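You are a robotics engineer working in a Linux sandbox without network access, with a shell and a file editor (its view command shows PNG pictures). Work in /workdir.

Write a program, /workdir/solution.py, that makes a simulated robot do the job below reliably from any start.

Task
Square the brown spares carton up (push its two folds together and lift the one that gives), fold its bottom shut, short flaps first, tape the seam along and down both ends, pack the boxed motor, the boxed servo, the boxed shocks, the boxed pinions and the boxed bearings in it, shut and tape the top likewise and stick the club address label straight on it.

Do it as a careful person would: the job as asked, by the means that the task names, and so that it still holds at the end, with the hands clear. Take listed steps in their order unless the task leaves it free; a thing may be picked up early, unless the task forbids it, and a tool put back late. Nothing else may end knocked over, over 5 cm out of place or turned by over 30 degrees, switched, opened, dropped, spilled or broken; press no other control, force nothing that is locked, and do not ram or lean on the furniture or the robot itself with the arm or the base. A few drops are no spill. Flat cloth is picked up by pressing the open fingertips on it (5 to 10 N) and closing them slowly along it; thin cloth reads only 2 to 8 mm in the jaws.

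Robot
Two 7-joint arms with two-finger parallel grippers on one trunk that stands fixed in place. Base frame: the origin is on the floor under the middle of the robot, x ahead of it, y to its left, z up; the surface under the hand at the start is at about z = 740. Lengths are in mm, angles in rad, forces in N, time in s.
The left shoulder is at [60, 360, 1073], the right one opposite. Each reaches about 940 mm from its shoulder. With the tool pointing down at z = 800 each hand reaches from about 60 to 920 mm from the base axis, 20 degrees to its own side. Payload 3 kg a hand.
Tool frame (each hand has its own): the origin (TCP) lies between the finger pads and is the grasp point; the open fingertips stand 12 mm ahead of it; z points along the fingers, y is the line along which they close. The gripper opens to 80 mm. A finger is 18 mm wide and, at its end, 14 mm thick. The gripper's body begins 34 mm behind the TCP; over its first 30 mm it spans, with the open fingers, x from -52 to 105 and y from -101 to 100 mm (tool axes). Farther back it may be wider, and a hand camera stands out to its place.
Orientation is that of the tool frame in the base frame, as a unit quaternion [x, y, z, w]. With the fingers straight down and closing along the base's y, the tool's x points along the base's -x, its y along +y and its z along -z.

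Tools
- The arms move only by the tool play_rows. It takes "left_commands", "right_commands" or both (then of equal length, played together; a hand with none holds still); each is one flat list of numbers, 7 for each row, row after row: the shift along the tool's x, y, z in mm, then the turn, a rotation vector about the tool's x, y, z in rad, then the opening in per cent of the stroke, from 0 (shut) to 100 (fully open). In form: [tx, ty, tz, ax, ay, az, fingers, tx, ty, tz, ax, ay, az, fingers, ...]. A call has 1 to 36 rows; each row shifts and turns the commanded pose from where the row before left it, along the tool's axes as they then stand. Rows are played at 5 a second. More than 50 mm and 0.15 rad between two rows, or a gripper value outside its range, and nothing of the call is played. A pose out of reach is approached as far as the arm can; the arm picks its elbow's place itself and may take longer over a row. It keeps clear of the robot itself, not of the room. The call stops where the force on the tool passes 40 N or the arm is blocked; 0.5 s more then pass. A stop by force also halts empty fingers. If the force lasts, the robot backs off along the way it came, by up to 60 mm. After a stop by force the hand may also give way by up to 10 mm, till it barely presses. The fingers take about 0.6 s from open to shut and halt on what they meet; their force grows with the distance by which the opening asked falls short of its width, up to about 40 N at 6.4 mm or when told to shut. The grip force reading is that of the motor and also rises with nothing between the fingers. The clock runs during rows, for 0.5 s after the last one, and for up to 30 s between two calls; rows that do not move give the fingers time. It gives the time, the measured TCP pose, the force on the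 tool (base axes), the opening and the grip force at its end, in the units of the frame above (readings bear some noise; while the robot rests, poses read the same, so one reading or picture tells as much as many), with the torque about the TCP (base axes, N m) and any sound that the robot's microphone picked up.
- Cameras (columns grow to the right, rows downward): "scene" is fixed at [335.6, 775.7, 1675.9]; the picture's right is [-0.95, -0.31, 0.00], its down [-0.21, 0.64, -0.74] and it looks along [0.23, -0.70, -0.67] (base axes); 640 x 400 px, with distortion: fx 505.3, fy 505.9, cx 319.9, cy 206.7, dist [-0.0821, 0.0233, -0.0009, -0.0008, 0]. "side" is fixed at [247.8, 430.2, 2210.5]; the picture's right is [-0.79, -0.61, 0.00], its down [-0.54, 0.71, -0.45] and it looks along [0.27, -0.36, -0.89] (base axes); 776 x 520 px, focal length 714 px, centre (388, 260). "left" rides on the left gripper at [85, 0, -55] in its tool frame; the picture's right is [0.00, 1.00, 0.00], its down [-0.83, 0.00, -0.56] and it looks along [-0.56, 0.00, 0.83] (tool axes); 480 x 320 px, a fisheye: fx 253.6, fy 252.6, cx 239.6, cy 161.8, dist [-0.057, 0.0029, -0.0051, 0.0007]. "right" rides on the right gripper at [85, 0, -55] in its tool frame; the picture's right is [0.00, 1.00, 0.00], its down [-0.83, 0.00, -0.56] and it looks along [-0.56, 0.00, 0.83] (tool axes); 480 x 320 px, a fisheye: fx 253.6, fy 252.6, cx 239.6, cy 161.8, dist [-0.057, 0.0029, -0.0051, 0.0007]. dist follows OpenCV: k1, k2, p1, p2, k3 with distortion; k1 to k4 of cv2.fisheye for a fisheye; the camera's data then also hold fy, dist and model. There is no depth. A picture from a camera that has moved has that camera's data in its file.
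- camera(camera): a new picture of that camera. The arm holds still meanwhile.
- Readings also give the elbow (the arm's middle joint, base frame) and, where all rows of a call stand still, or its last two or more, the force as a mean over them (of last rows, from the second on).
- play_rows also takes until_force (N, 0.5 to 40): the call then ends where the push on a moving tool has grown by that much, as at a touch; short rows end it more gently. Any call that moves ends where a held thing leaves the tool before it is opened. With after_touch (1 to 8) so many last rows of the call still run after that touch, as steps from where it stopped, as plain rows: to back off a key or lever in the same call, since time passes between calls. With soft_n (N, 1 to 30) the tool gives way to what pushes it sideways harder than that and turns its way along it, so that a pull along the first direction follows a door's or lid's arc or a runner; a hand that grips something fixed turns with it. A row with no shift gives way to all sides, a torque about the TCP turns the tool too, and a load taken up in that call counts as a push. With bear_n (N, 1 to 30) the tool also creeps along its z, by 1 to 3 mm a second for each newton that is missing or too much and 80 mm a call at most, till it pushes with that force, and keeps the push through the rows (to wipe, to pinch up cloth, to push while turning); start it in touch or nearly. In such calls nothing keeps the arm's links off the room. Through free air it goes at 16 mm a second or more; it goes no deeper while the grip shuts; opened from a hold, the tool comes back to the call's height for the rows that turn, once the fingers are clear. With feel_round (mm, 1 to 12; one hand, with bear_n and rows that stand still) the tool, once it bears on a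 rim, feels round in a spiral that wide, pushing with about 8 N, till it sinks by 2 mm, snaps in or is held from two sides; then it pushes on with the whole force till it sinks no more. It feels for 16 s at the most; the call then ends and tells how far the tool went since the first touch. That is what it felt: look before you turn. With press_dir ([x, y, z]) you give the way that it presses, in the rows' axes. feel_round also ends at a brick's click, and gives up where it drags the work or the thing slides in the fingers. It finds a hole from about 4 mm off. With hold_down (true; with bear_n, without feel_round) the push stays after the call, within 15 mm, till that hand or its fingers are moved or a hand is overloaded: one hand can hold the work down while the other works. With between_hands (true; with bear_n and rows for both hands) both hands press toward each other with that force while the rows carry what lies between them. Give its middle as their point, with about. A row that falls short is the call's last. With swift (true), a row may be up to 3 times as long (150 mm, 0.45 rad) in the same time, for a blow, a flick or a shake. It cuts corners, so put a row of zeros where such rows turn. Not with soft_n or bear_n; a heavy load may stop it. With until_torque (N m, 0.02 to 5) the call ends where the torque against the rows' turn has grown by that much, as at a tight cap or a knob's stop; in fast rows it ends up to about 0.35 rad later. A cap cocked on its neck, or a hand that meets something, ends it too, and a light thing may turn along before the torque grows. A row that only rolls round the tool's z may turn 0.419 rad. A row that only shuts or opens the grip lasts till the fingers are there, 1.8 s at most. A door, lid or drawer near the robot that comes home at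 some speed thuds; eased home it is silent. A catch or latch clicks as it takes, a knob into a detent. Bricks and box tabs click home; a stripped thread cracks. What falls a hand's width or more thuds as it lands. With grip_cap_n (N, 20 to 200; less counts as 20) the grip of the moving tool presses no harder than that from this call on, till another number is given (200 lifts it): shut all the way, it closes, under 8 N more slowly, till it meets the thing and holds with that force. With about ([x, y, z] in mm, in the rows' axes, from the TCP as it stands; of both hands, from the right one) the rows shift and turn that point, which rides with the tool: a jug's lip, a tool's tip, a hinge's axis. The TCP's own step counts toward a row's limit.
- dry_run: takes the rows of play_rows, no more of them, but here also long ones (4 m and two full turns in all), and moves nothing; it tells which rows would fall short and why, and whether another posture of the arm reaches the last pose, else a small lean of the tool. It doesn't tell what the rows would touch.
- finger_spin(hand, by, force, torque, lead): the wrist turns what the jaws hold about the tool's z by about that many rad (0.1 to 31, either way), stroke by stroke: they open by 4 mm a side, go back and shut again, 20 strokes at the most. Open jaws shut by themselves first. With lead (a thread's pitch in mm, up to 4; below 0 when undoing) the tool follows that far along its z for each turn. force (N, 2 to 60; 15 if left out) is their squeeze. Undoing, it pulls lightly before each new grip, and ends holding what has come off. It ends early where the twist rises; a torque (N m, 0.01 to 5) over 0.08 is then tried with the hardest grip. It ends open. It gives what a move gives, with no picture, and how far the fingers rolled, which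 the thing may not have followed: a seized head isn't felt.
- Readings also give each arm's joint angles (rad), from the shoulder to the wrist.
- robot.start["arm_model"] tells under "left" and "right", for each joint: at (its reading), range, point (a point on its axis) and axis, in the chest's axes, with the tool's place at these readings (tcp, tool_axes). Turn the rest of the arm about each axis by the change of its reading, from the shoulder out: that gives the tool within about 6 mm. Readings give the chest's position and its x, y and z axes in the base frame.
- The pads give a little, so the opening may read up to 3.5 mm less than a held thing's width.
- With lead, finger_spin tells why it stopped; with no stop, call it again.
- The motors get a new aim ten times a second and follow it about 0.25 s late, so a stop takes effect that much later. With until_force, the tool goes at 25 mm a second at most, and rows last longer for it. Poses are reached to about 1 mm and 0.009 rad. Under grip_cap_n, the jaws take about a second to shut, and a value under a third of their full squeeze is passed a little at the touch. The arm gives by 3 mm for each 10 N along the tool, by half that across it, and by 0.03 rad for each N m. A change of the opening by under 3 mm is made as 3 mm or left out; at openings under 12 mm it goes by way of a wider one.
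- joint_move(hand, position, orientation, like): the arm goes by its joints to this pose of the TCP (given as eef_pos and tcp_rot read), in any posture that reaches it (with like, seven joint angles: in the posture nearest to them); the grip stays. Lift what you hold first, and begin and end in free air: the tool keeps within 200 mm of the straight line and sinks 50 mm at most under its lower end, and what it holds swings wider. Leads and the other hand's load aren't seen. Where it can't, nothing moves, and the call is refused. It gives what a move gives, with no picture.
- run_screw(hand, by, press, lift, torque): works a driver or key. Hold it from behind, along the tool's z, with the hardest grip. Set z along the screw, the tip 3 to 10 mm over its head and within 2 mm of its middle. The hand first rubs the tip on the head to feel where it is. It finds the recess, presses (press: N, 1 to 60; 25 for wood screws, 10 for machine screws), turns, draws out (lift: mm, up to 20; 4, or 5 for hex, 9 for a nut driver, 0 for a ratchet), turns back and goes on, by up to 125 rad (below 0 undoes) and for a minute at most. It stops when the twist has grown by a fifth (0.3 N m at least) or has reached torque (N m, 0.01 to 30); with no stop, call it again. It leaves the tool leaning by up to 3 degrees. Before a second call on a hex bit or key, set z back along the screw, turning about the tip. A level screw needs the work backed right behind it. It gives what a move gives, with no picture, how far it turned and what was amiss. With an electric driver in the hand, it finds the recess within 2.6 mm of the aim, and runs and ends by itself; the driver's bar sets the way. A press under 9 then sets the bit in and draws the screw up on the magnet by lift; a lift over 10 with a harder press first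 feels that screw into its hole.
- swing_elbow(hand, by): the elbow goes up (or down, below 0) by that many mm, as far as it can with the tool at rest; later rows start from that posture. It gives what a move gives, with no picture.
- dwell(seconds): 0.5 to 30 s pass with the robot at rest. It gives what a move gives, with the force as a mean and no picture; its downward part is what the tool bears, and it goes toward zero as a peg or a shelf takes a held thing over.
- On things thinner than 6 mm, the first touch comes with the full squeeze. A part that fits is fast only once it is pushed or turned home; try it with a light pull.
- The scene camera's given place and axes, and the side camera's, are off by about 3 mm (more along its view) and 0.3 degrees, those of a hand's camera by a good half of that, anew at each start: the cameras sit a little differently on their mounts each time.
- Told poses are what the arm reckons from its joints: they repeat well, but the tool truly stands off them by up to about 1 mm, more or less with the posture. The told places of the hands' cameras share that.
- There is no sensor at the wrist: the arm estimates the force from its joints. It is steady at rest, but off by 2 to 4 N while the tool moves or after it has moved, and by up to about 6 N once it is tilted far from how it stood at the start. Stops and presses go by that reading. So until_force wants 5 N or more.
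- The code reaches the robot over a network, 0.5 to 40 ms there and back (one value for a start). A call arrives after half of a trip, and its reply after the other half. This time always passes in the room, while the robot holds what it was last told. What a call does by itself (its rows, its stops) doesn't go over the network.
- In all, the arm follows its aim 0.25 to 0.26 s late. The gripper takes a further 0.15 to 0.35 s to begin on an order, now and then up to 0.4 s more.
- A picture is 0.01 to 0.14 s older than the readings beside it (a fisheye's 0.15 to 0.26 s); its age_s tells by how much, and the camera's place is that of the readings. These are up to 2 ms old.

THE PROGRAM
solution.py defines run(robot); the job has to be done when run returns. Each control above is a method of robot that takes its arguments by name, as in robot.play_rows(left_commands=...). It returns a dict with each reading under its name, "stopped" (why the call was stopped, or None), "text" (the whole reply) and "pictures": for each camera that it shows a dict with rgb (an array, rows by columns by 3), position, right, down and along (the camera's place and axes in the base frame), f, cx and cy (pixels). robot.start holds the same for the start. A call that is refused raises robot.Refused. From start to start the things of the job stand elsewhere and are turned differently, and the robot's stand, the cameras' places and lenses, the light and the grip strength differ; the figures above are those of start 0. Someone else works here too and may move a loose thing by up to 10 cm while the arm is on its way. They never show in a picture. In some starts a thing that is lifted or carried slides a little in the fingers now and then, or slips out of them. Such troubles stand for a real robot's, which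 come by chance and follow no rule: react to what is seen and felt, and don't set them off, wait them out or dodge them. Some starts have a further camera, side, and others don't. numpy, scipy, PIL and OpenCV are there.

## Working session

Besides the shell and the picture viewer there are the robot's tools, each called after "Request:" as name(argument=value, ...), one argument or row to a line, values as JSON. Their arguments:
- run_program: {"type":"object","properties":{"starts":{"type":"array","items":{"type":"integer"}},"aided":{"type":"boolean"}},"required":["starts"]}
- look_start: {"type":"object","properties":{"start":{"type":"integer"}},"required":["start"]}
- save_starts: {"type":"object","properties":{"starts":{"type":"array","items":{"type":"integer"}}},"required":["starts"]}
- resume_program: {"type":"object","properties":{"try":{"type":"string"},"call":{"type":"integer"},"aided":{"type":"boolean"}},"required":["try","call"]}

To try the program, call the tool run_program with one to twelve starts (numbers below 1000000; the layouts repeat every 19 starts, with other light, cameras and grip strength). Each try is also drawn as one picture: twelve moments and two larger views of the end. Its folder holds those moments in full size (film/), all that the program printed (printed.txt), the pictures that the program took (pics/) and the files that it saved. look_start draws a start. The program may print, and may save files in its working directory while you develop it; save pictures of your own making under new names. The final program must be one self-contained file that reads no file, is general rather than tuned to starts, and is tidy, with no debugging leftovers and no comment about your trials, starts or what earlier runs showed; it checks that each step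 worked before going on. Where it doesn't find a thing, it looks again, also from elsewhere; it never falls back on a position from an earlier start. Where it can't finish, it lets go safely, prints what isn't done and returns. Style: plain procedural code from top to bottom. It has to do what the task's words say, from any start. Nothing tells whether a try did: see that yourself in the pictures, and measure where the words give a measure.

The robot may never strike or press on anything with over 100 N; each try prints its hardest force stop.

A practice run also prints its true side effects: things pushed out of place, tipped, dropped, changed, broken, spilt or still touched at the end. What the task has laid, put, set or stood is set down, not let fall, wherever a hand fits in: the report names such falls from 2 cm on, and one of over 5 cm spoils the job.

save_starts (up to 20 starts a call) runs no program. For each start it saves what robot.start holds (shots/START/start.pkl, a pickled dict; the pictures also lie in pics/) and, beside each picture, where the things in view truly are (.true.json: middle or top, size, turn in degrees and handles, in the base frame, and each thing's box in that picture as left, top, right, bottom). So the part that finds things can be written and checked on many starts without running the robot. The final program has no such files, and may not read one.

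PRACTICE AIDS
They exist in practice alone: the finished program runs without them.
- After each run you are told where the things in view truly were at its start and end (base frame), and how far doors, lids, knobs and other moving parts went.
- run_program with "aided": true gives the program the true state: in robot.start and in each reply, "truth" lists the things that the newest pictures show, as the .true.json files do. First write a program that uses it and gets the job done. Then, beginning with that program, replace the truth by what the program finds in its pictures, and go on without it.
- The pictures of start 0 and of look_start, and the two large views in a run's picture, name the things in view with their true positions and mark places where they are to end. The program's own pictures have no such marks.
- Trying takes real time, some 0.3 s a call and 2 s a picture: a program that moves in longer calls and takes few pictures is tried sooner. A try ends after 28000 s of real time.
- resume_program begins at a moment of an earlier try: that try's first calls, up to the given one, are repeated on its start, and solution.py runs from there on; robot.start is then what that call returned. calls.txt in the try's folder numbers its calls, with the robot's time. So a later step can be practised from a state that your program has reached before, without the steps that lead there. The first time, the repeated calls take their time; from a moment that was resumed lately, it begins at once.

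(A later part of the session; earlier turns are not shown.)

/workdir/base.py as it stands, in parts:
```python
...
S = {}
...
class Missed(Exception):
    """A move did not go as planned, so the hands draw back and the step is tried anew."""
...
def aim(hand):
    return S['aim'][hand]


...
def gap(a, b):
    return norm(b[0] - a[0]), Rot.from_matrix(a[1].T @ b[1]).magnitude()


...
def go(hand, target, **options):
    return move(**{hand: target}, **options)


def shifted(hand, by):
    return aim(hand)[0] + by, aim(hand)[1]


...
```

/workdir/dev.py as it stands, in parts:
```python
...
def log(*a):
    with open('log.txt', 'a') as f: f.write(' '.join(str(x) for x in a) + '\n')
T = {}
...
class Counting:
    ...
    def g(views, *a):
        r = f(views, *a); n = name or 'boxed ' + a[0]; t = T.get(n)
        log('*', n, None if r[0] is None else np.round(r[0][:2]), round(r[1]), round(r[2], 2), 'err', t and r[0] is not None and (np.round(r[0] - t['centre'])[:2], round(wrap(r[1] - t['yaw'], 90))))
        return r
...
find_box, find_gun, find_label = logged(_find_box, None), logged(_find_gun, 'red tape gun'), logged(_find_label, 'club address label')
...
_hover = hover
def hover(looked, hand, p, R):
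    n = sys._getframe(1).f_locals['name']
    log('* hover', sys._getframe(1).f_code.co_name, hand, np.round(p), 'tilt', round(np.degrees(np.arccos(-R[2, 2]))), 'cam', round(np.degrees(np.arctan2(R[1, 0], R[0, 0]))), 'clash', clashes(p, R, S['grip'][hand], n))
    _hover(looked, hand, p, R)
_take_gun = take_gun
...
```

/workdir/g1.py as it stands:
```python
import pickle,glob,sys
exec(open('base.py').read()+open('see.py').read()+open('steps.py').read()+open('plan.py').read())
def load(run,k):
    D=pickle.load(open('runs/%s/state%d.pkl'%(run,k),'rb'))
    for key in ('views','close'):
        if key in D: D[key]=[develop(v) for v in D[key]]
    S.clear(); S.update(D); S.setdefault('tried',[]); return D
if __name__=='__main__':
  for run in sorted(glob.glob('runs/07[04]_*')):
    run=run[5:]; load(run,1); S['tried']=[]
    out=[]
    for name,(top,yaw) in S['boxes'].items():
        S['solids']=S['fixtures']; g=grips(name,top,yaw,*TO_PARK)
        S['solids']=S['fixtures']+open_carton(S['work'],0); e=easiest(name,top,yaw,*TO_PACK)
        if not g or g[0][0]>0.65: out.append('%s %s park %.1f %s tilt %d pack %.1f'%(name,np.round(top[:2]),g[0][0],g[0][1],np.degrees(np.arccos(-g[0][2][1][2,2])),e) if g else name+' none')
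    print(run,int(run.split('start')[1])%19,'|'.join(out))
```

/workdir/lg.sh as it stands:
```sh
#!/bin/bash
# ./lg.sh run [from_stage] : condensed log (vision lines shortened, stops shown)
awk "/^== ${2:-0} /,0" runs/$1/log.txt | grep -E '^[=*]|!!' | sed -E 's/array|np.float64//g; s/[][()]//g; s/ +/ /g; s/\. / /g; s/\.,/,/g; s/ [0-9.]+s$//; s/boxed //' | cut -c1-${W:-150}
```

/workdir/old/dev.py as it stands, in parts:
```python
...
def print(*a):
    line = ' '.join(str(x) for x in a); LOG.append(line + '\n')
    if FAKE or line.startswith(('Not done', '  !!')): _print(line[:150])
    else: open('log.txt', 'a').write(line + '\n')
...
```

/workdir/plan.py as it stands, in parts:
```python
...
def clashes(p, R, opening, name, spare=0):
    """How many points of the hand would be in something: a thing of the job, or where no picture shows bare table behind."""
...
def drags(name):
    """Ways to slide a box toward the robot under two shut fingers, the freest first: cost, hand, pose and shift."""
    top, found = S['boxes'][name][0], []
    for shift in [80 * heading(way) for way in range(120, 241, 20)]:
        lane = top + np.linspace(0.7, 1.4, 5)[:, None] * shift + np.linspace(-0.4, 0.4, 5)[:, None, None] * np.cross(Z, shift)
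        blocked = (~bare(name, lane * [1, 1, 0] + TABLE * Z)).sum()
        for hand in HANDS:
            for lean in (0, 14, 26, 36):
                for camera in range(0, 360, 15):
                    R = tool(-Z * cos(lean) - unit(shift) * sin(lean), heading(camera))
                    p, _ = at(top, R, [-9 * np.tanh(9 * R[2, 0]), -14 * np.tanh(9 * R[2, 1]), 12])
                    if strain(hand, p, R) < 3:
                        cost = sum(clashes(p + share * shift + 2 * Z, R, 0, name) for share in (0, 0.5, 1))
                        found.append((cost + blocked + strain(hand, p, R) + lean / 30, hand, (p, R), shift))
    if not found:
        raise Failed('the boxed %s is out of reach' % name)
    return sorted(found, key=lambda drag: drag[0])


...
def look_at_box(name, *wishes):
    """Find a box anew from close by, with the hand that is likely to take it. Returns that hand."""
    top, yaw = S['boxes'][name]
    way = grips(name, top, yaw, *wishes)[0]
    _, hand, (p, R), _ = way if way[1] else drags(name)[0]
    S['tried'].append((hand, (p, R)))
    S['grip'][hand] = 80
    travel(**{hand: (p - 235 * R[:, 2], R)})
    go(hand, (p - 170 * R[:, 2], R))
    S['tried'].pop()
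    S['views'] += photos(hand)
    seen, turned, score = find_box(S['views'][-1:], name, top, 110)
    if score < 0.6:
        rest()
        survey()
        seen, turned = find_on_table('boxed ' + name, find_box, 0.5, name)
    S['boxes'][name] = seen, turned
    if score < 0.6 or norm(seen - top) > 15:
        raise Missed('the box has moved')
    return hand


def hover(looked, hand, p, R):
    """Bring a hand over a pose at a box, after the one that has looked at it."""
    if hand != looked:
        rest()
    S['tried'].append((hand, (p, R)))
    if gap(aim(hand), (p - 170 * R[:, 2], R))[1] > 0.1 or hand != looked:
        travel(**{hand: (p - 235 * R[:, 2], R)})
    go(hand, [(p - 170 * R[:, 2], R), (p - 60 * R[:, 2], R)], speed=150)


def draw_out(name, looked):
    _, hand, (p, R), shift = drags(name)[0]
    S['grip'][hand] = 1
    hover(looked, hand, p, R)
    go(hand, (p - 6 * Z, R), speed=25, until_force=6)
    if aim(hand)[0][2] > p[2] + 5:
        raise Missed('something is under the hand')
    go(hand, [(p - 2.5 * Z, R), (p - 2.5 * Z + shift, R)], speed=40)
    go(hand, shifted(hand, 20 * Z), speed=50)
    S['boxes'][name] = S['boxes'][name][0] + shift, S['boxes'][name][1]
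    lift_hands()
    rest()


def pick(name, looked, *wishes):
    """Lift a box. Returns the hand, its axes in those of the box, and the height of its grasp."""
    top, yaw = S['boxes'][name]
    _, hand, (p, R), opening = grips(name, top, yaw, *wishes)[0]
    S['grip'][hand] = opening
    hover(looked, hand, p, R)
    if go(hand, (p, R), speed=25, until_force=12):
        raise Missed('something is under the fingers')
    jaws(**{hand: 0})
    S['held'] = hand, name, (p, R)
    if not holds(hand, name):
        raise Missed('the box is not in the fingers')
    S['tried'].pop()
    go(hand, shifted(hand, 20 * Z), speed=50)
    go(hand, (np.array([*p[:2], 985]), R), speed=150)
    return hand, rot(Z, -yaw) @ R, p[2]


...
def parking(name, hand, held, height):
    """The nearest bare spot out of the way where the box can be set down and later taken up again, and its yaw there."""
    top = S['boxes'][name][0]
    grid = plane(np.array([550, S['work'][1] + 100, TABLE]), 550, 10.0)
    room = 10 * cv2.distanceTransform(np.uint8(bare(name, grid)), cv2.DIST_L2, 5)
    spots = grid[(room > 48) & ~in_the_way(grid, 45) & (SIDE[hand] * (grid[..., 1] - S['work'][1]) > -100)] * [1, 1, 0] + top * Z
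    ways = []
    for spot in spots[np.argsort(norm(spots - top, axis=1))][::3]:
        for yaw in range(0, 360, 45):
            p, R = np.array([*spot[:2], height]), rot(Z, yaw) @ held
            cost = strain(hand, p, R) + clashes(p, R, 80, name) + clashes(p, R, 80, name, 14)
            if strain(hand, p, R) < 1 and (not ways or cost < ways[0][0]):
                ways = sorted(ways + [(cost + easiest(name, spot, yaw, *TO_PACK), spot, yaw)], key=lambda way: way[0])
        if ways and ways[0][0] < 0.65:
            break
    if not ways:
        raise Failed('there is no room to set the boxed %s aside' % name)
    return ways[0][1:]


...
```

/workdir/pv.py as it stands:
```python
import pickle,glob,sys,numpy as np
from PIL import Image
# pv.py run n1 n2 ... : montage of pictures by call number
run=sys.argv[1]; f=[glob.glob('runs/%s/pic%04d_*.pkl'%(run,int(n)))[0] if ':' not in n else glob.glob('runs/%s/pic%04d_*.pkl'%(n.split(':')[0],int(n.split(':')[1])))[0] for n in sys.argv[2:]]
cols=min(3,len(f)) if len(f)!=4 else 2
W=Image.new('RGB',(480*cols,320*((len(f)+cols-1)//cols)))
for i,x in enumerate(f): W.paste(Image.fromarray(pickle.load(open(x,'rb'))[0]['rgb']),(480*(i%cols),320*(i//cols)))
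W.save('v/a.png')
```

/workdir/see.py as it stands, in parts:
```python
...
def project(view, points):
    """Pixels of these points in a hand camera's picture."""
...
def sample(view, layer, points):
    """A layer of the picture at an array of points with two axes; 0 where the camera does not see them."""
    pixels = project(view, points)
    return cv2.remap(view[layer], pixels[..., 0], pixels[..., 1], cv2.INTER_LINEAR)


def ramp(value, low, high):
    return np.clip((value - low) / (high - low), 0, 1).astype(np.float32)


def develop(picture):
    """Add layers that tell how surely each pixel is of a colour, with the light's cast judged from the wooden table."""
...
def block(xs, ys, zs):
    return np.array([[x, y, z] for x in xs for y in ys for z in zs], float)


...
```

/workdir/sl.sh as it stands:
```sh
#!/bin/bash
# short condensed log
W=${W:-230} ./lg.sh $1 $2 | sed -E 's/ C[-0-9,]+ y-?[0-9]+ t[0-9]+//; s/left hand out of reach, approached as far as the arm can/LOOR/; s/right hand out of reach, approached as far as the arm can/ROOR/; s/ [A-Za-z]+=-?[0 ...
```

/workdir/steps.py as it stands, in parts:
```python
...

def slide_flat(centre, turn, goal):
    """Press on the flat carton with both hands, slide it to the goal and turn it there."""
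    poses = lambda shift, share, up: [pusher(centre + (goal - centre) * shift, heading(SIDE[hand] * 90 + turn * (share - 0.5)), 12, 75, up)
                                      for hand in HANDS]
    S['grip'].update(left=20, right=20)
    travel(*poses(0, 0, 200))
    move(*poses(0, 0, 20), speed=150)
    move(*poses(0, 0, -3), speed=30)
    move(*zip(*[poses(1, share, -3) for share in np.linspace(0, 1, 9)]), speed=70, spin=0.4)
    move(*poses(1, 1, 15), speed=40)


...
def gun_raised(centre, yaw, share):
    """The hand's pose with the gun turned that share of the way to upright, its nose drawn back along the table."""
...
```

```bash
cd /workdir
./sl.sh 076_start86 1 | tail -42 | cut -c1-110 | head -26; echo ---- 90; ./sl.sh 076_start90 6 | head -14; echo ---- 92; grep -B5 -A3 'left the tool' runs/076_start92/log.txt | sed -E 's/ [A-Za-z]+=-?[0-9]+//g' | cut -c1-130 | head -14; echo ---- 85;  ./sl.sh 076_start85 1 | grep -B3 -A2 'FORCE\|MISSED' | head -40
```

```text
* bearings 834 -16 68 0.84 err 2, 0, -2
* hover draw_out right 844 -13 782 tilt 26 cam 129 clash 2
* bearings 833 -16 68 0.87 err 1, -0, -1
* MISSED park the box has moved
* bearings 834 -16 68 0.82 err 2, 0, -1
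* hover draw_out right 840 -19 783 tilt 36 cam -85 clash 3
 134 draw_out:4 L1,0,0 w79.8 R-1,1,2 w80.1 !! stopped in row 13 right hand: touch
* bearings 838 -15 70 0.84 err 0, -0, -1
* MISSED park the box has moved
* bearings 839 -14 72 0.81 err 1, 1, 1
* hover draw_out left 843 -18 782 tilt 36 cam -107 clash 2
 151 hover:7 L-1,-2,0 w0.0 R0,-1,0 w80.1 !! LOOR: row 4 row 4: joint 7 at its end 1 is at the shoulder; short 
* MISSED park out of reach
 153 lift_hands:3 L-2,-2,0 w0.0 R0,-1,-1 w80.1 !! LOOR: row 1 row 1: joint 7 at its end 1 is at the shoulder; 
 154 lift_hands:3 L-2,-2,-1 w0.0 R0,-1,-1 w80.1 !! LOOR: row 1 row 1: joint 7 at its end 1 is at the shoulder;
* bearings 840 -15 72 0.83 err 2, 0, 1
* hover draw_out right 843 -11 782 tilt 36 cam 107 clash 3
 165 draw_out:4 L0,0,0 w79.5 R-2,-1,2 w79.8 !! stopped in row 13 right hand: touch
* bearings 841 -15 72 0.9 err -1, 0, -2
* MISSED park the box has moved
* bearings 843 -14 73 0.83 err 1, 1, -1
* hover draw_out right 849 -10 783 tilt 36 cam -100 clash 3
 185 draw_out:4 L-1,-1,0 w79.5 R-1,2,1 w79.8 !! stopped in row 13 right hand: touch
* bearings 842 -15 72 0.87 err 0, 0, -2
* MISSED park the box has moved
* bearings 843 -14 75 0.83 err 1, 1, 1
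---- 90
== 6 tape the bottom call 195 04:27:15
* red tape gun 625 -521 0 0.69 err 4, 0, 1
 201 take_gun:7 L0,0,-2 w80.0 R0,0,1 w44.1 !! stopped in row 4 right hand: touch
* MISSED use_gun something is under the fingers
* carton 552 -162 912 0.0 21.1 912, 51, 88, 2 err 2, 0, 0, 0.0
* tape share 0.0, 0.0
* red tape gun 624 -521 0 0.69 err 3, 0, 1
 215 take_gun:7 L-1,-2,0 w80.0 R0,-1,0 w44.1 !! stopped in row 5 right hand: touch
* MISSED use_gun something is under the fingers
* carton 552 -162 912 0.0 22.25 912, 51, 88, 2 err 2, 0, 0, 0.0
* tape share 0.0, 0.0
* red tape gun 625 -521 0 0.7 err 4, 0, 1
 229 take_gun:7 L0,-1,-2 w80.0 R1,0,1 w44.1 !! stopped in row 5 right hand: touch
* MISSED use_gun something is under the fingers
---- 92
 237 tape:35 L1,1,20 w60.2 R4,-7,-7 w21.9 C[551,-137,861] y0 t90 heard: snap
 238 tape:36 L1,0,21 w60.2 R4,-6,-6 w21.9 C[551,-137,861] y0 t90 
 239 tape:37 L3,2,-1 w60.2 R4,-6,-6 w21.9 C[549,-136,861] y0 t90 
 240 tape:38 L-1,1,-2 w60.2 R5,-6,-7 w21.9 C[549,-136,861] y0 t90 
 241 put_gun:1 L1,2,0 w60.2 R5,-6,-6 w21.9 C[549,-136,861] y0 t90 
 242 put_gun:2 L1,0,-1 w60.2 R3,-5,1 w0.0 C[549,-136,861] y0 t90 !! heard: thud|stopped in row 6 (right hand): the held thing left
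* MISSED use_gun stopped in row 6 (right hand): the held thing left the tool; the commanded pose is now the measured 
 243 draw_back:5 L0,-1,-1 w60.2 R3,-6,0 w50.2 C[549,-136,861] y0 t90 
 244 draw_back:7 L1,-1,0 w60.2 R5,-4,0 w50.2 C[549,-136,861] y0 t90 
 245 lift_hands:3 L1,0,-1 w60.2 R4,-6,-1 w50.2 C[549,-136,861] y0 t90 
---- 85
* shocks 425 19 93 0.93 err -3, -0, -1
* hover pick left 425 19 758 tilt 0 cam 93 clash 0
 21 put:3 L-3,1,-2 w3.3 R0,0,-1 w79.9 !! heard: thud|stopped in row 9 left hand: the held thing left the tool; the commanded pose 
* MISSED park stopped in row 9 left hand: the held thing left the tool; the commanded pose is now the measured o
* shocks 419 86 0 0.46 err -2, -23, 0
* shocks 417 109 -1 0.87 err -4, -0, -1
* MISSED park the box has moved
* motor 608 7 112 0.93 err -2, -1, 0
* hover pick left 608 7 770 tilt 0 cam 112 clash 0
--
* hover pick left 419 111 758 tilt 0 cam 0 clash 0
* servo 677 86 105 0.89 err -0, -0, 0
* hover pick left 677 86 758 tilt 0 cam -165 clash 1
* MISSED park the box is not in the fingers
* bearings 701 -5 82 0.85 err -2, -0, 0
* hover pick left 701 -5 758 tilt 0 cam 82 clash 0
 93 put:3 L-1,1,-1 w39.2 R-1,1,2 w79.9 !! stopped in row 9 left hand: FORCE 40 N 
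* MISSED park stopped in row 9 left hand: FORCE 40 N 
* bearings 698 -5 82 0.86 err -3, -1, 0
* hover pick left 698 -5 758 tilt 0 cam 82 clash 0
* servo 749 51 109 0.89 err -0, -1, 1
* MISSED park the box has moved
* servo 747 55 109 0.89 err -2, 3, 1
* hover pick left 747 55 758 tilt 28 cam 19 clash 2
```

```bash
cd /workdir && grep -A4 'hover draw_out' runs/076_start86/log.txt | grep -v '^\*\|^--' | sed -E 's/ [A-Za-z]+=-?[0-9]+//g; s/ C\[.*t0//' | cut -c1-70 | grep draw_out | head -14; ./sl.sh 076_start86 1 | tail -9; grep -c draw_out runs/076_start*/log.txt | tr '\n' ' '; python3 - <<'EOF'
import pickle,glob,numpy as np
seen={}
for f in sorted(glob.glob('runs/07[046]_*/state1.pkl')):
    D=pickle.load(open(f,'rb')); n=int(f.split('start')[1].split('/')[0])%19; T=D['T']
    w=T.get('rear left buggy wheel'); g,yaw=D['gun']
    if w: seen[n]=(int(g[0]-w['centre'][0]-53),int(g[1]-(w['centre'][1]-947)),int(yaw))
print(sorted(seen.items()))
EOF
python3 pv.py 076_start90 198 076_start92:252 076_start92:255 076_start86:131; ls runs/076_start92/pic02[4-9]*
```

```text
 234 draw_out:4 L-1,-1,-1 w0.0 R1,0,1 w79.5 !! stopped in row 13 (left
 235 draw_out:7 L0,0,2 w0.0 R1,0,1 w79.5 
* bearings 843 -14 74 0.8 err 1, 1, 0
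* hover draw_out right 849 -10 783 tilt 36 cam -100 clash 2
 216 draw_out:4 L-1,0,1 w79.5 R0,0,0 w79.5 !! stopped in row 13 right hand: touch
* bearings 842 -15 73 0.87 err 0, 0, -1
* MISSED park the box has moved
* bearings 843 -15 73 0.82 err 1, 0, -1
* hover draw_out left 849 -13 783 tilt 36 cam 69 clash 4
 234 draw_out:4 L-1,-1,-1 w0.0 R1,0,1 w79.5 !! stopped in row 13 left hand: touch
* FAILED Failed'the boxes could not be cleared from the work place'
runs/076_start77/log.txt:0 runs/076_start79/log.txt:0 runs/076_start81/log.txt:0 runs/076_start83/log.txt:0 runs/076_start84/log.txt:0 runs/076_start85/log.txt:0 runs/076_start86/log.txt:30 runs/076_start89/log.txt:4 runs/076_start90/log.txt:4 runs/076_start91/log.txt:0 runs/076_start92/log.txt:0 runs/076_start93/log.txt:4 [(0, (89, 130, 10)), (1, (86, 131, 10)), (2, (87, 131, 10)), (3, (90, 144, 10)), (4, (90, 131, 11)), (5, (49, 174, 14)), (6, (89, 133, 11)), (7, (90, 131, 12)), (8, (87, 133, 11)), (9, (13, 120, 2)), (10, (29, 140, 11)), (11, (90, 134, 8)), (13, (42, 177, 7)), (14, (37, 111, 0)), (15, (62, 159, 13)), (16, (83, 147, 10)), (17, (87, 139, 8)), (18, (76, 184, 3))]
runs/076_start92/pic0249_left.pkl
runs/076_start92/pic0250_right.pkl
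runs/076_start92/pic0254_right.pkl
runs/076_start92/pic0257_right.pklTraceback (most recent call last):
  File "/workdir/pv.py", line 4, in <module>
    run=sys.argv[1]; f=[glob.glob('runs/%s/pic%04d_*.pkl'%(run,int(n)))[0] if ':' not in n else glob.glob('runs/%s/pic%04d_*.pkl'%(n.split(':')[0],int(n.split(':')[1])))[0] for n in sys.argv[2:]]
                                                                                                ~~~~~~~~~~~~~~~~~~~~~~~~~~~~~~~~~~~~~~~~~~~~~~~~~~~~~~~~~~~~~~~~~~~~~~~~~^^^
IndexError: list index out of range
```

```bash
cd /workdir && python3 - <<'EOF'
def sub(f,a,b,n=1):
    s=open(f).read(); assert s.count(a)>=1,(f,a); open(f,'w').write(s.replace(a,b) if n==0 else s.replace(a,b,n))
sub('plan.py','def hover(looked, hand, p, R):','def hover(looked, hand, p, R, opening):')
sub('plan.py',"""    S['tried'].append((hand, (p, R)))
    if gap(""","""    S['tried'].append((hand, (p, R)))
    S['grip'][hand] = opening
    if gap(""")
sub('plan.py',"""    S['grip'][hand] = 1
    hover(looked, hand, p, R)
    go(hand, (p - 6 * Z, R), speed=25, until_force=6)
    if aim(hand)[0][2] > p[2] + 5:
        raise Missed('something is under the hand')
    go(hand, [(p - 2.5 * Z, R), (p - 2.5 * Z + shift, R)], speed=40)
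    go(hand, shifted(hand, 20 * Z), speed=50)
""","""    hover(looked, hand, p + 10 * Z, R, 1)
    drag(hand, p, R, shift, 2.5)
""")
sub('plan.py',"""    S['grip'][hand] = opening
    hover(looked, hand, p, R)
""","""    hover(looked, hand, p, R, opening)
""")
sub('plan.py',"key=lambda drag: drag[0]","key=lambda way: way[0]")
sub('steps.py','''def slide_flat(''','''def drag(hand, p, R, shift, press):
    """Set shut fingers on a thing, press and slide it along the table."""
    if not go(hand, [(p + 10 * Z, R), (p - 8 * Z, R)], speed=25, until_force=6) or aim(hand)[0][2] > p[2] + 6:
        raise Missed('the fingers have not met what they are to slide')
    go(hand, [shifted(hand, -press * Z), shifted(hand, shift - press * Z)], speed=40)
    go(hand, shifted(hand, 20 * Z), speed=50)


def slide_flat(''')
sub('dev.py','def hover(looked, hand, p, R):','def hover(looked, hand, p, R, opening):')
sub('dev.py',"clashes(p, R, S['grip'][hand], n))\n    _hover(looked, hand, p, R)","clashes(p, R, opening, n))\n    _hover(looked, hand, p, R, opening)")
EOF
cat > g4.py <<'EOF'
from g1 import *
import re
def pk(run,n): return pickle.load(open(glob.glob('runs/%s/pic%04d_*.pkl'%(run,n))[0],'rb'))
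done=set(); ims=[]
for f in sorted(glob.glob('runs/07[46]_*/log.txt'))[::-1]:
    run=f.split('/')[1]; lay=int(run.split('start')[1])%19; L=open(f).read().split('\n')
    k=[i for i,l in enumerate(L) if 'use_gun:4' in l]
    if lay in done or not glob.glob('runs/%s/state1.pkl'%run): continue
    done.add(lay); load(run,1); V=S['views'][1::2]; c,yaw=S['gun']
    if k: V=V+[develop(pk(run,int(L[k[0]].split()[0])+1)[0])]; c,yaw,_=find_gun(V[-1:],c,130)
    for v in V:
        val=cv2.GaussianBlur(v['rgb'].max(2).astype(np.float32),(0,0),.6); wood=np.median(val[v['table']>.5])
        v['low']=np.maximum(v['table'],ramp(val/wood,0.5,0.4)*v['seen'])
    p,R=gun_raised(c,yaw,0); out=[]
    for s in (0,20,40):
        P=p+s*Y+block(range(-32,45,8),(-88,-96,-104,-112),(-30,-50))*[1,np.sign(R[1,1]),1]@R.T
        out.append('/'.join(str((np.max([sample(v,l,P[None])[0] for v in V],axis=0)<.5).sum()) for l in ('table','low')))
    print(lay,run,len(V),out)
    if lay in (9,14,1):
        im=V[-1]['rgb'].copy(); P=p+block(range(-32,45,8),(-88,-96,-104,-112),(-30,-50))*[1,np.sign(R[1,1]),1]@R.T
        for u in project(V[-1],P): cv2.circle(im,tuple(int(x) for x in u),1,(255,0,255),-1)
        ims.append(im)
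ims.append(pk('076_start92',257)[0]['rgb'])
cv2.imwrite('v/a.png',np.vstack([np.hstack(ims[:2]),np.hstack(ims[2:4])])[...,::-1])
EOF
python3 g4.py | sort -n
```

```text
0 074_start57 3 ['80/72', '69/41', '19/7']
1 076_start77 3 ['80/76', '75/54', '32/11']
2 074_start59 3 ['80/26', '68/5', '23/0']
3 076_start79 3 ['80/27', '44/2', '3/0']
4 074_start61 2 ['80/78', '80/67', '50/23']
5 076_start81 3 ['13/1', '0/0', '0/0']
6 074_start63 3 ['80/78', '71/55', '27/9']
7 076_start83 3 ['80/68', '68/32', '24/0']
8 076_start84 3 ['80/78', '73/63', '24/13']
9 076_start85 3 ['80/51', '80/34', '40/14']
10 076_start86 2 ['80/39', '68/13', '21/0']
11 074_start68 3 ['80/80', '75/66', '33/19']
13 076_start89 3 ['18/0', '0/0', '0/0']
14 076_start90 3 ['80/68', '80/55', '72/31']
15 076_start91 3 ['40/14', '3/0', '0/0']
16 076_start92 3 ['76/59', '34/15', '2/0']
17 076_start93 3 ['80/73', '67/45', '21/5']
18 074_start75 3 ['1/0', '0/0', '0/0']
```

View /workdir/v/a.png

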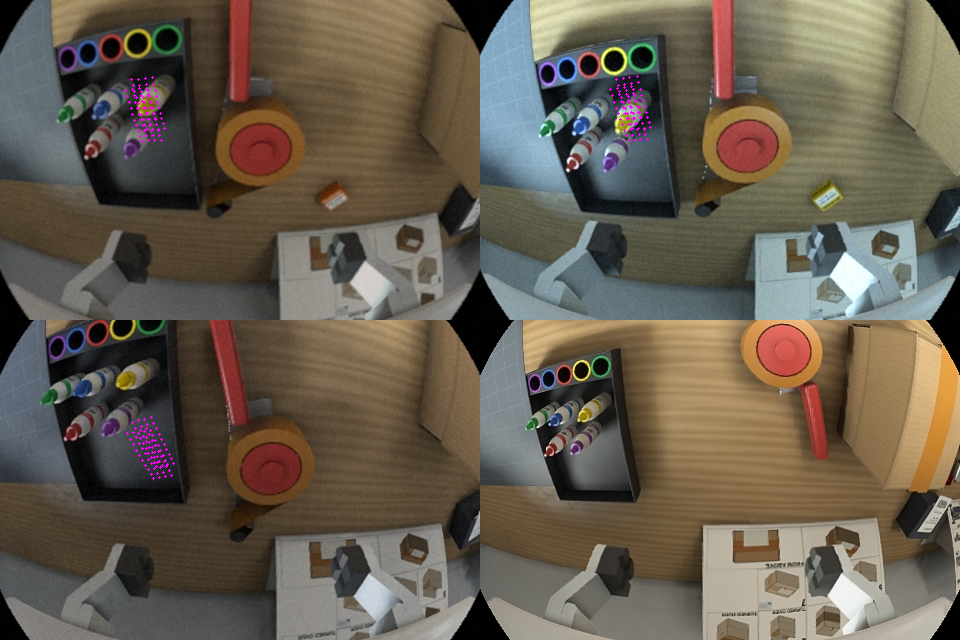

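```bash
cd /workdir && wc -l base.py see.py steps.py plan.py dev.py && cat base.py
```

```text
  232 base.py
  232 see.py
  367 steps.py
  509 plan.py
   95 dev.py
 1435 total
"""Make up the spares carton, pack the five boxes in it, tape it shut and label it.

Lengths are in mm and angles in degrees. A pose is a point and a matrix whose columns are the tool's axes.
"""
from contextlib import suppress

import cv2
import numpy as np
from numpy.linalg import norm
from scipy.spatial.distance import cdist
from scipy.spatial.transform import Rotation as Rot

X, Y, Z = np.eye(3)
TABLE = 740.0
HANDS = ('left', 'right')
SIDE = {'left': 1, 'right': -1}
S = {}


class Failed(Exception):
    """A step cannot be finished."""


class Missed(Exception):
    """A move did not go as planned, so the hands draw back and the step is tried anew."""


class Short(Missed):
    """The arm has not got to where it was sent."""


# Geometry

def unit(v):
    v = np.asarray(v, float)
    return v / norm(v)


def rot(axis, deg):
    return Rot.from_rotvec(unit(axis) * np.radians(deg)).as_matrix()


def sin(deg):
    return np.sin(np.radians(deg))


def cos(deg):
    return np.cos(np.radians(deg))


def heading(deg):
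    return np.array([cos(deg), sin(deg), 0.0])


def wrap(deg, period=360.0):
    return (deg + period / 2) % period - period / 2


def tool(z, x):
    """Tool axes with the fingers along z and the camera toward x."""
    z = unit(z)
    x = unit(np.asarray(x, float) - z * np.dot(x, z))
    return np.column_stack([x, np.cross(z, x), z])


def at(point, R, offset):
    """The pose that puts the tool's point `offset` on `point`."""
    return np.asarray(point, float) - R @ np.asarray(offset, float), R


DOWN = tool(-Z, -X)


# Moving the arms

def begin(robot):
    S.update(robot=robot, read=robot.start, heard=[], aim={}, grip={}, model=robot.start.get('arm_model'))
    for hand in HANDS:
        S['aim'][hand] = pose(hand)
        S['grip'][hand] = min(80.0, width(hand))


def pose(hand):
    r = S['read']
    return np.array(r[hand + '_eef_pos'], float), Rot.from_quat(r[hand + '_tcp_rot']).as_matrix()


def aim(hand):
    return S['aim'][hand]


def width(hand):
    return S['read'][hand + '_gripper_width']


def force(hand):
    return np.array(S['read'][hand + '_wrist_force'], float)


def heard(reply):
    lines = [line[6:] for line in reply['text'].split('\n') if line.startswith('heard:')]
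    return [sound.strip() for line in lines for sound in line.split(',')]


def between(a, b, share):
    turn = Rot.from_matrix(a[1].T @ b[1]).as_rotvec()
    return a[0] + (b[0] - a[0]) * share, a[1] @ Rot.from_rotvec(turn * share).as_matrix()


def gap(a, b):
    return norm(b[0] - a[0]), Rot.from_matrix(a[1].T @ b[1]).magnitude()


def move(left=None, right=None, speed=220.0, spin=0.7, **options):
    """Take the hands through their poses, in step with each other, on straight lines."""
    paths = {h: ([p] if isinstance(p[0], np.ndarray) else list(p)) for h, p in zip(HANDS, (left, right)) if p is not None}
    legs = max(len(p) for p in paths.values())
    paths = {h: [aim(h)] + p + [p[-1]] * (legs - len(p)) for h, p in paths.items()}
    times = [0.0]
    for k in range(legs):
        gaps = [gap(p[k], p[k + 1]) for p in paths.values()]
        times.append(times[-1] + max(max(d / speed, a / spin, 1e-4) for d, a in gaps))
    count = max(1, int(np.ceil(times[-1] * 5)))
    marks = np.interp(np.linspace(0, times[-1], count + 1)[1:], times, np.arange(legs + 1))
    dense = {h: [between(p[min(int(m), legs - 1)], p[min(int(m), legs - 1) + 1], m - min(int(m), legs - 1))
                 for m in marks] for h, p in paths.items()}
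    return play(dense, **options)


def play(dense, **options):
    """Play poses row by row. Tells whether a touch that was waited for came; any other stop is a miss."""
    count = len(next(iter(dense.values())))
    size = int(np.ceil(count / np.ceil(count / 36)))
    for first in range(0, count, size):
        commands = {}
        for hand, path in dense.items():
            p, R = aim(hand)
            rows = []
            for q, Q in path[first:first + size]:
                rows += [*(R.T @ (q - p)), *Rot.from_matrix(R.T @ Q).as_rotvec(), S['grip'][hand] / 0.8]
                p, R = q, Q
            commands[hand + '_commands'] = [float(v) for v in rows]
            S['aim'][hand] = p, R
        S['read'] = reply = S['robot'].play_rows(**commands, **options)
        S['heard'] += heard(reply)
        if reply['stopped']:
            S['aim'] = {hand: pose(hand) for hand in HANDS}
            if 'until_force' in options:
                return True
            raise Missed(reply['stopped'])
        if 'out of reach' in reply['text']:
            short = max(gap(aim(hand), pose(hand))[0] for hand in dense) > 12
            S['aim'].update({hand: pose(hand) for hand in dense if short or hand + ' hand out of reach' in reply['text']})
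            if short:
                raise Short('out of reach')
    return False


def wait(seconds):
    S['read'] = S['robot'].dwell(seconds=seconds)


def go(hand, target, **options):
    return move(**{hand: target}, **options)


def shifted(hand, by):
    return aim(hand)[0] + by, aim(hand)[1]


def lift_hands(height=1010):
    if min(aim(hand)[0][2] for hand in HANDS) < height:
        with suppress(Short):
            move(*[shifted(hand, max(0, height - aim(hand)[0][2]) * Z) for hand in HANDS])


def jaws(left=None, right=None):
    """Set the openings in mm and wait for the fingers."""
    asked = {h: w for h, w in zip(HANDS, (left, right)) if w is not None}
    S['grip'].update(asked)
    play({h: [aim(h)] * 4 for h in asked})


def arm(hand, angles):
    """The tool's pose and the arm's Jacobian at these joint angles."""
    model = S['model'][hand]
    R, t, points, axes = np.eye(3), np.array(S['read']['chest position'], float), [], []
    for point, axis, turn in zip(model['point'], model['axis'], np.subtract(angles, model['at'])):
        points.append(R @ point + t)
        axes.append(R @ axis)
        R = R @ rot(axis, np.degrees(turn))
        t = points[-1] - R @ point
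    tcp = R @ model['tcp'] + t
    return tcp, R @ np.transpose(model['tool_axes']), np.hstack([np.cross(axes, tcp - points) / 300, axes]).T


def route(hand, target, steps=24):
    """A straight way to a pose on which the wrist rolls the way round that its range allows."""
    p, R = aim(hand)
    normal = np.cross(R[:, 2], target[1][:, 2])
    tilt = normal / max(norm(normal), 1e-9) * np.arctan2(norm(normal), R[:, 2] @ target[1][:, 2])
    left_over = (Rot.from_rotvec(tilt).as_matrix() @ R).T @ target[1]
    roll = np.degrees(np.arctan2(left_over[1, 0], left_over[0, 0]))
    way = lambda roll: [(p + (target[0] - p) * s, Rot.from_rotvec(tilt * s).as_matrix() @ R @ rot(Z, roll * s))
                        for s in np.linspace(0, 1, steps + 1)[1:]]
    angles = np.array(S['read'][hand + '_joint angles'], float)
    for q, Q in way(roll):
        tcp, axes, J = arm(hand, angles)
        error = np.r_[(q - tcp) / 300, Rot.from_matrix(Q @ axes.T).as_rotvec()]
        angles += J.T @ np.linalg.solve(J @ J.T + 1e-3 * np.eye(6), error)
    turns = round((angles[6] - np.mean(S['model'][hand]['range'][6])) / (2 * np.pi))
    return way(roll - 360 * turns * np.sign(arm(hand, angles)[2][3:, 6] @ target[1][:, 2]))


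def travel(left=None, right=None, **options):
    """Go through free air to these poses."""
    return move(*[None if p is None else route(h, p) for h, p in zip(HANDS, (left, right))], **options)


def posture(hand, target, like):
    """Go to a pose by the joints, so that the arm stands about like these angles."""
    with suppress(S['robot'].Refused):
        S['read'] = S['robot'].joint_move(hand=hand, position=target[0].tolist(), orientation=Rot.from_matrix(target[1]).as_quat().tolist(), like=like)
        S['aim'][hand] = pose(hand)


def camera_pose(eye, target, top):
    """The tool pose that puts the hand's camera at `eye`, looking at `target`, the picture's top toward `top`."""
    along = unit(np.asarray(target, float) - eye)
    down = unit(-np.asarray(top, float) + along * np.dot(top, along))
    R = tool(0.827 * along - 0.562 * down, -0.562 * along - 0.827 * down)
    return at(eye, R, [85, 0, -55])
```

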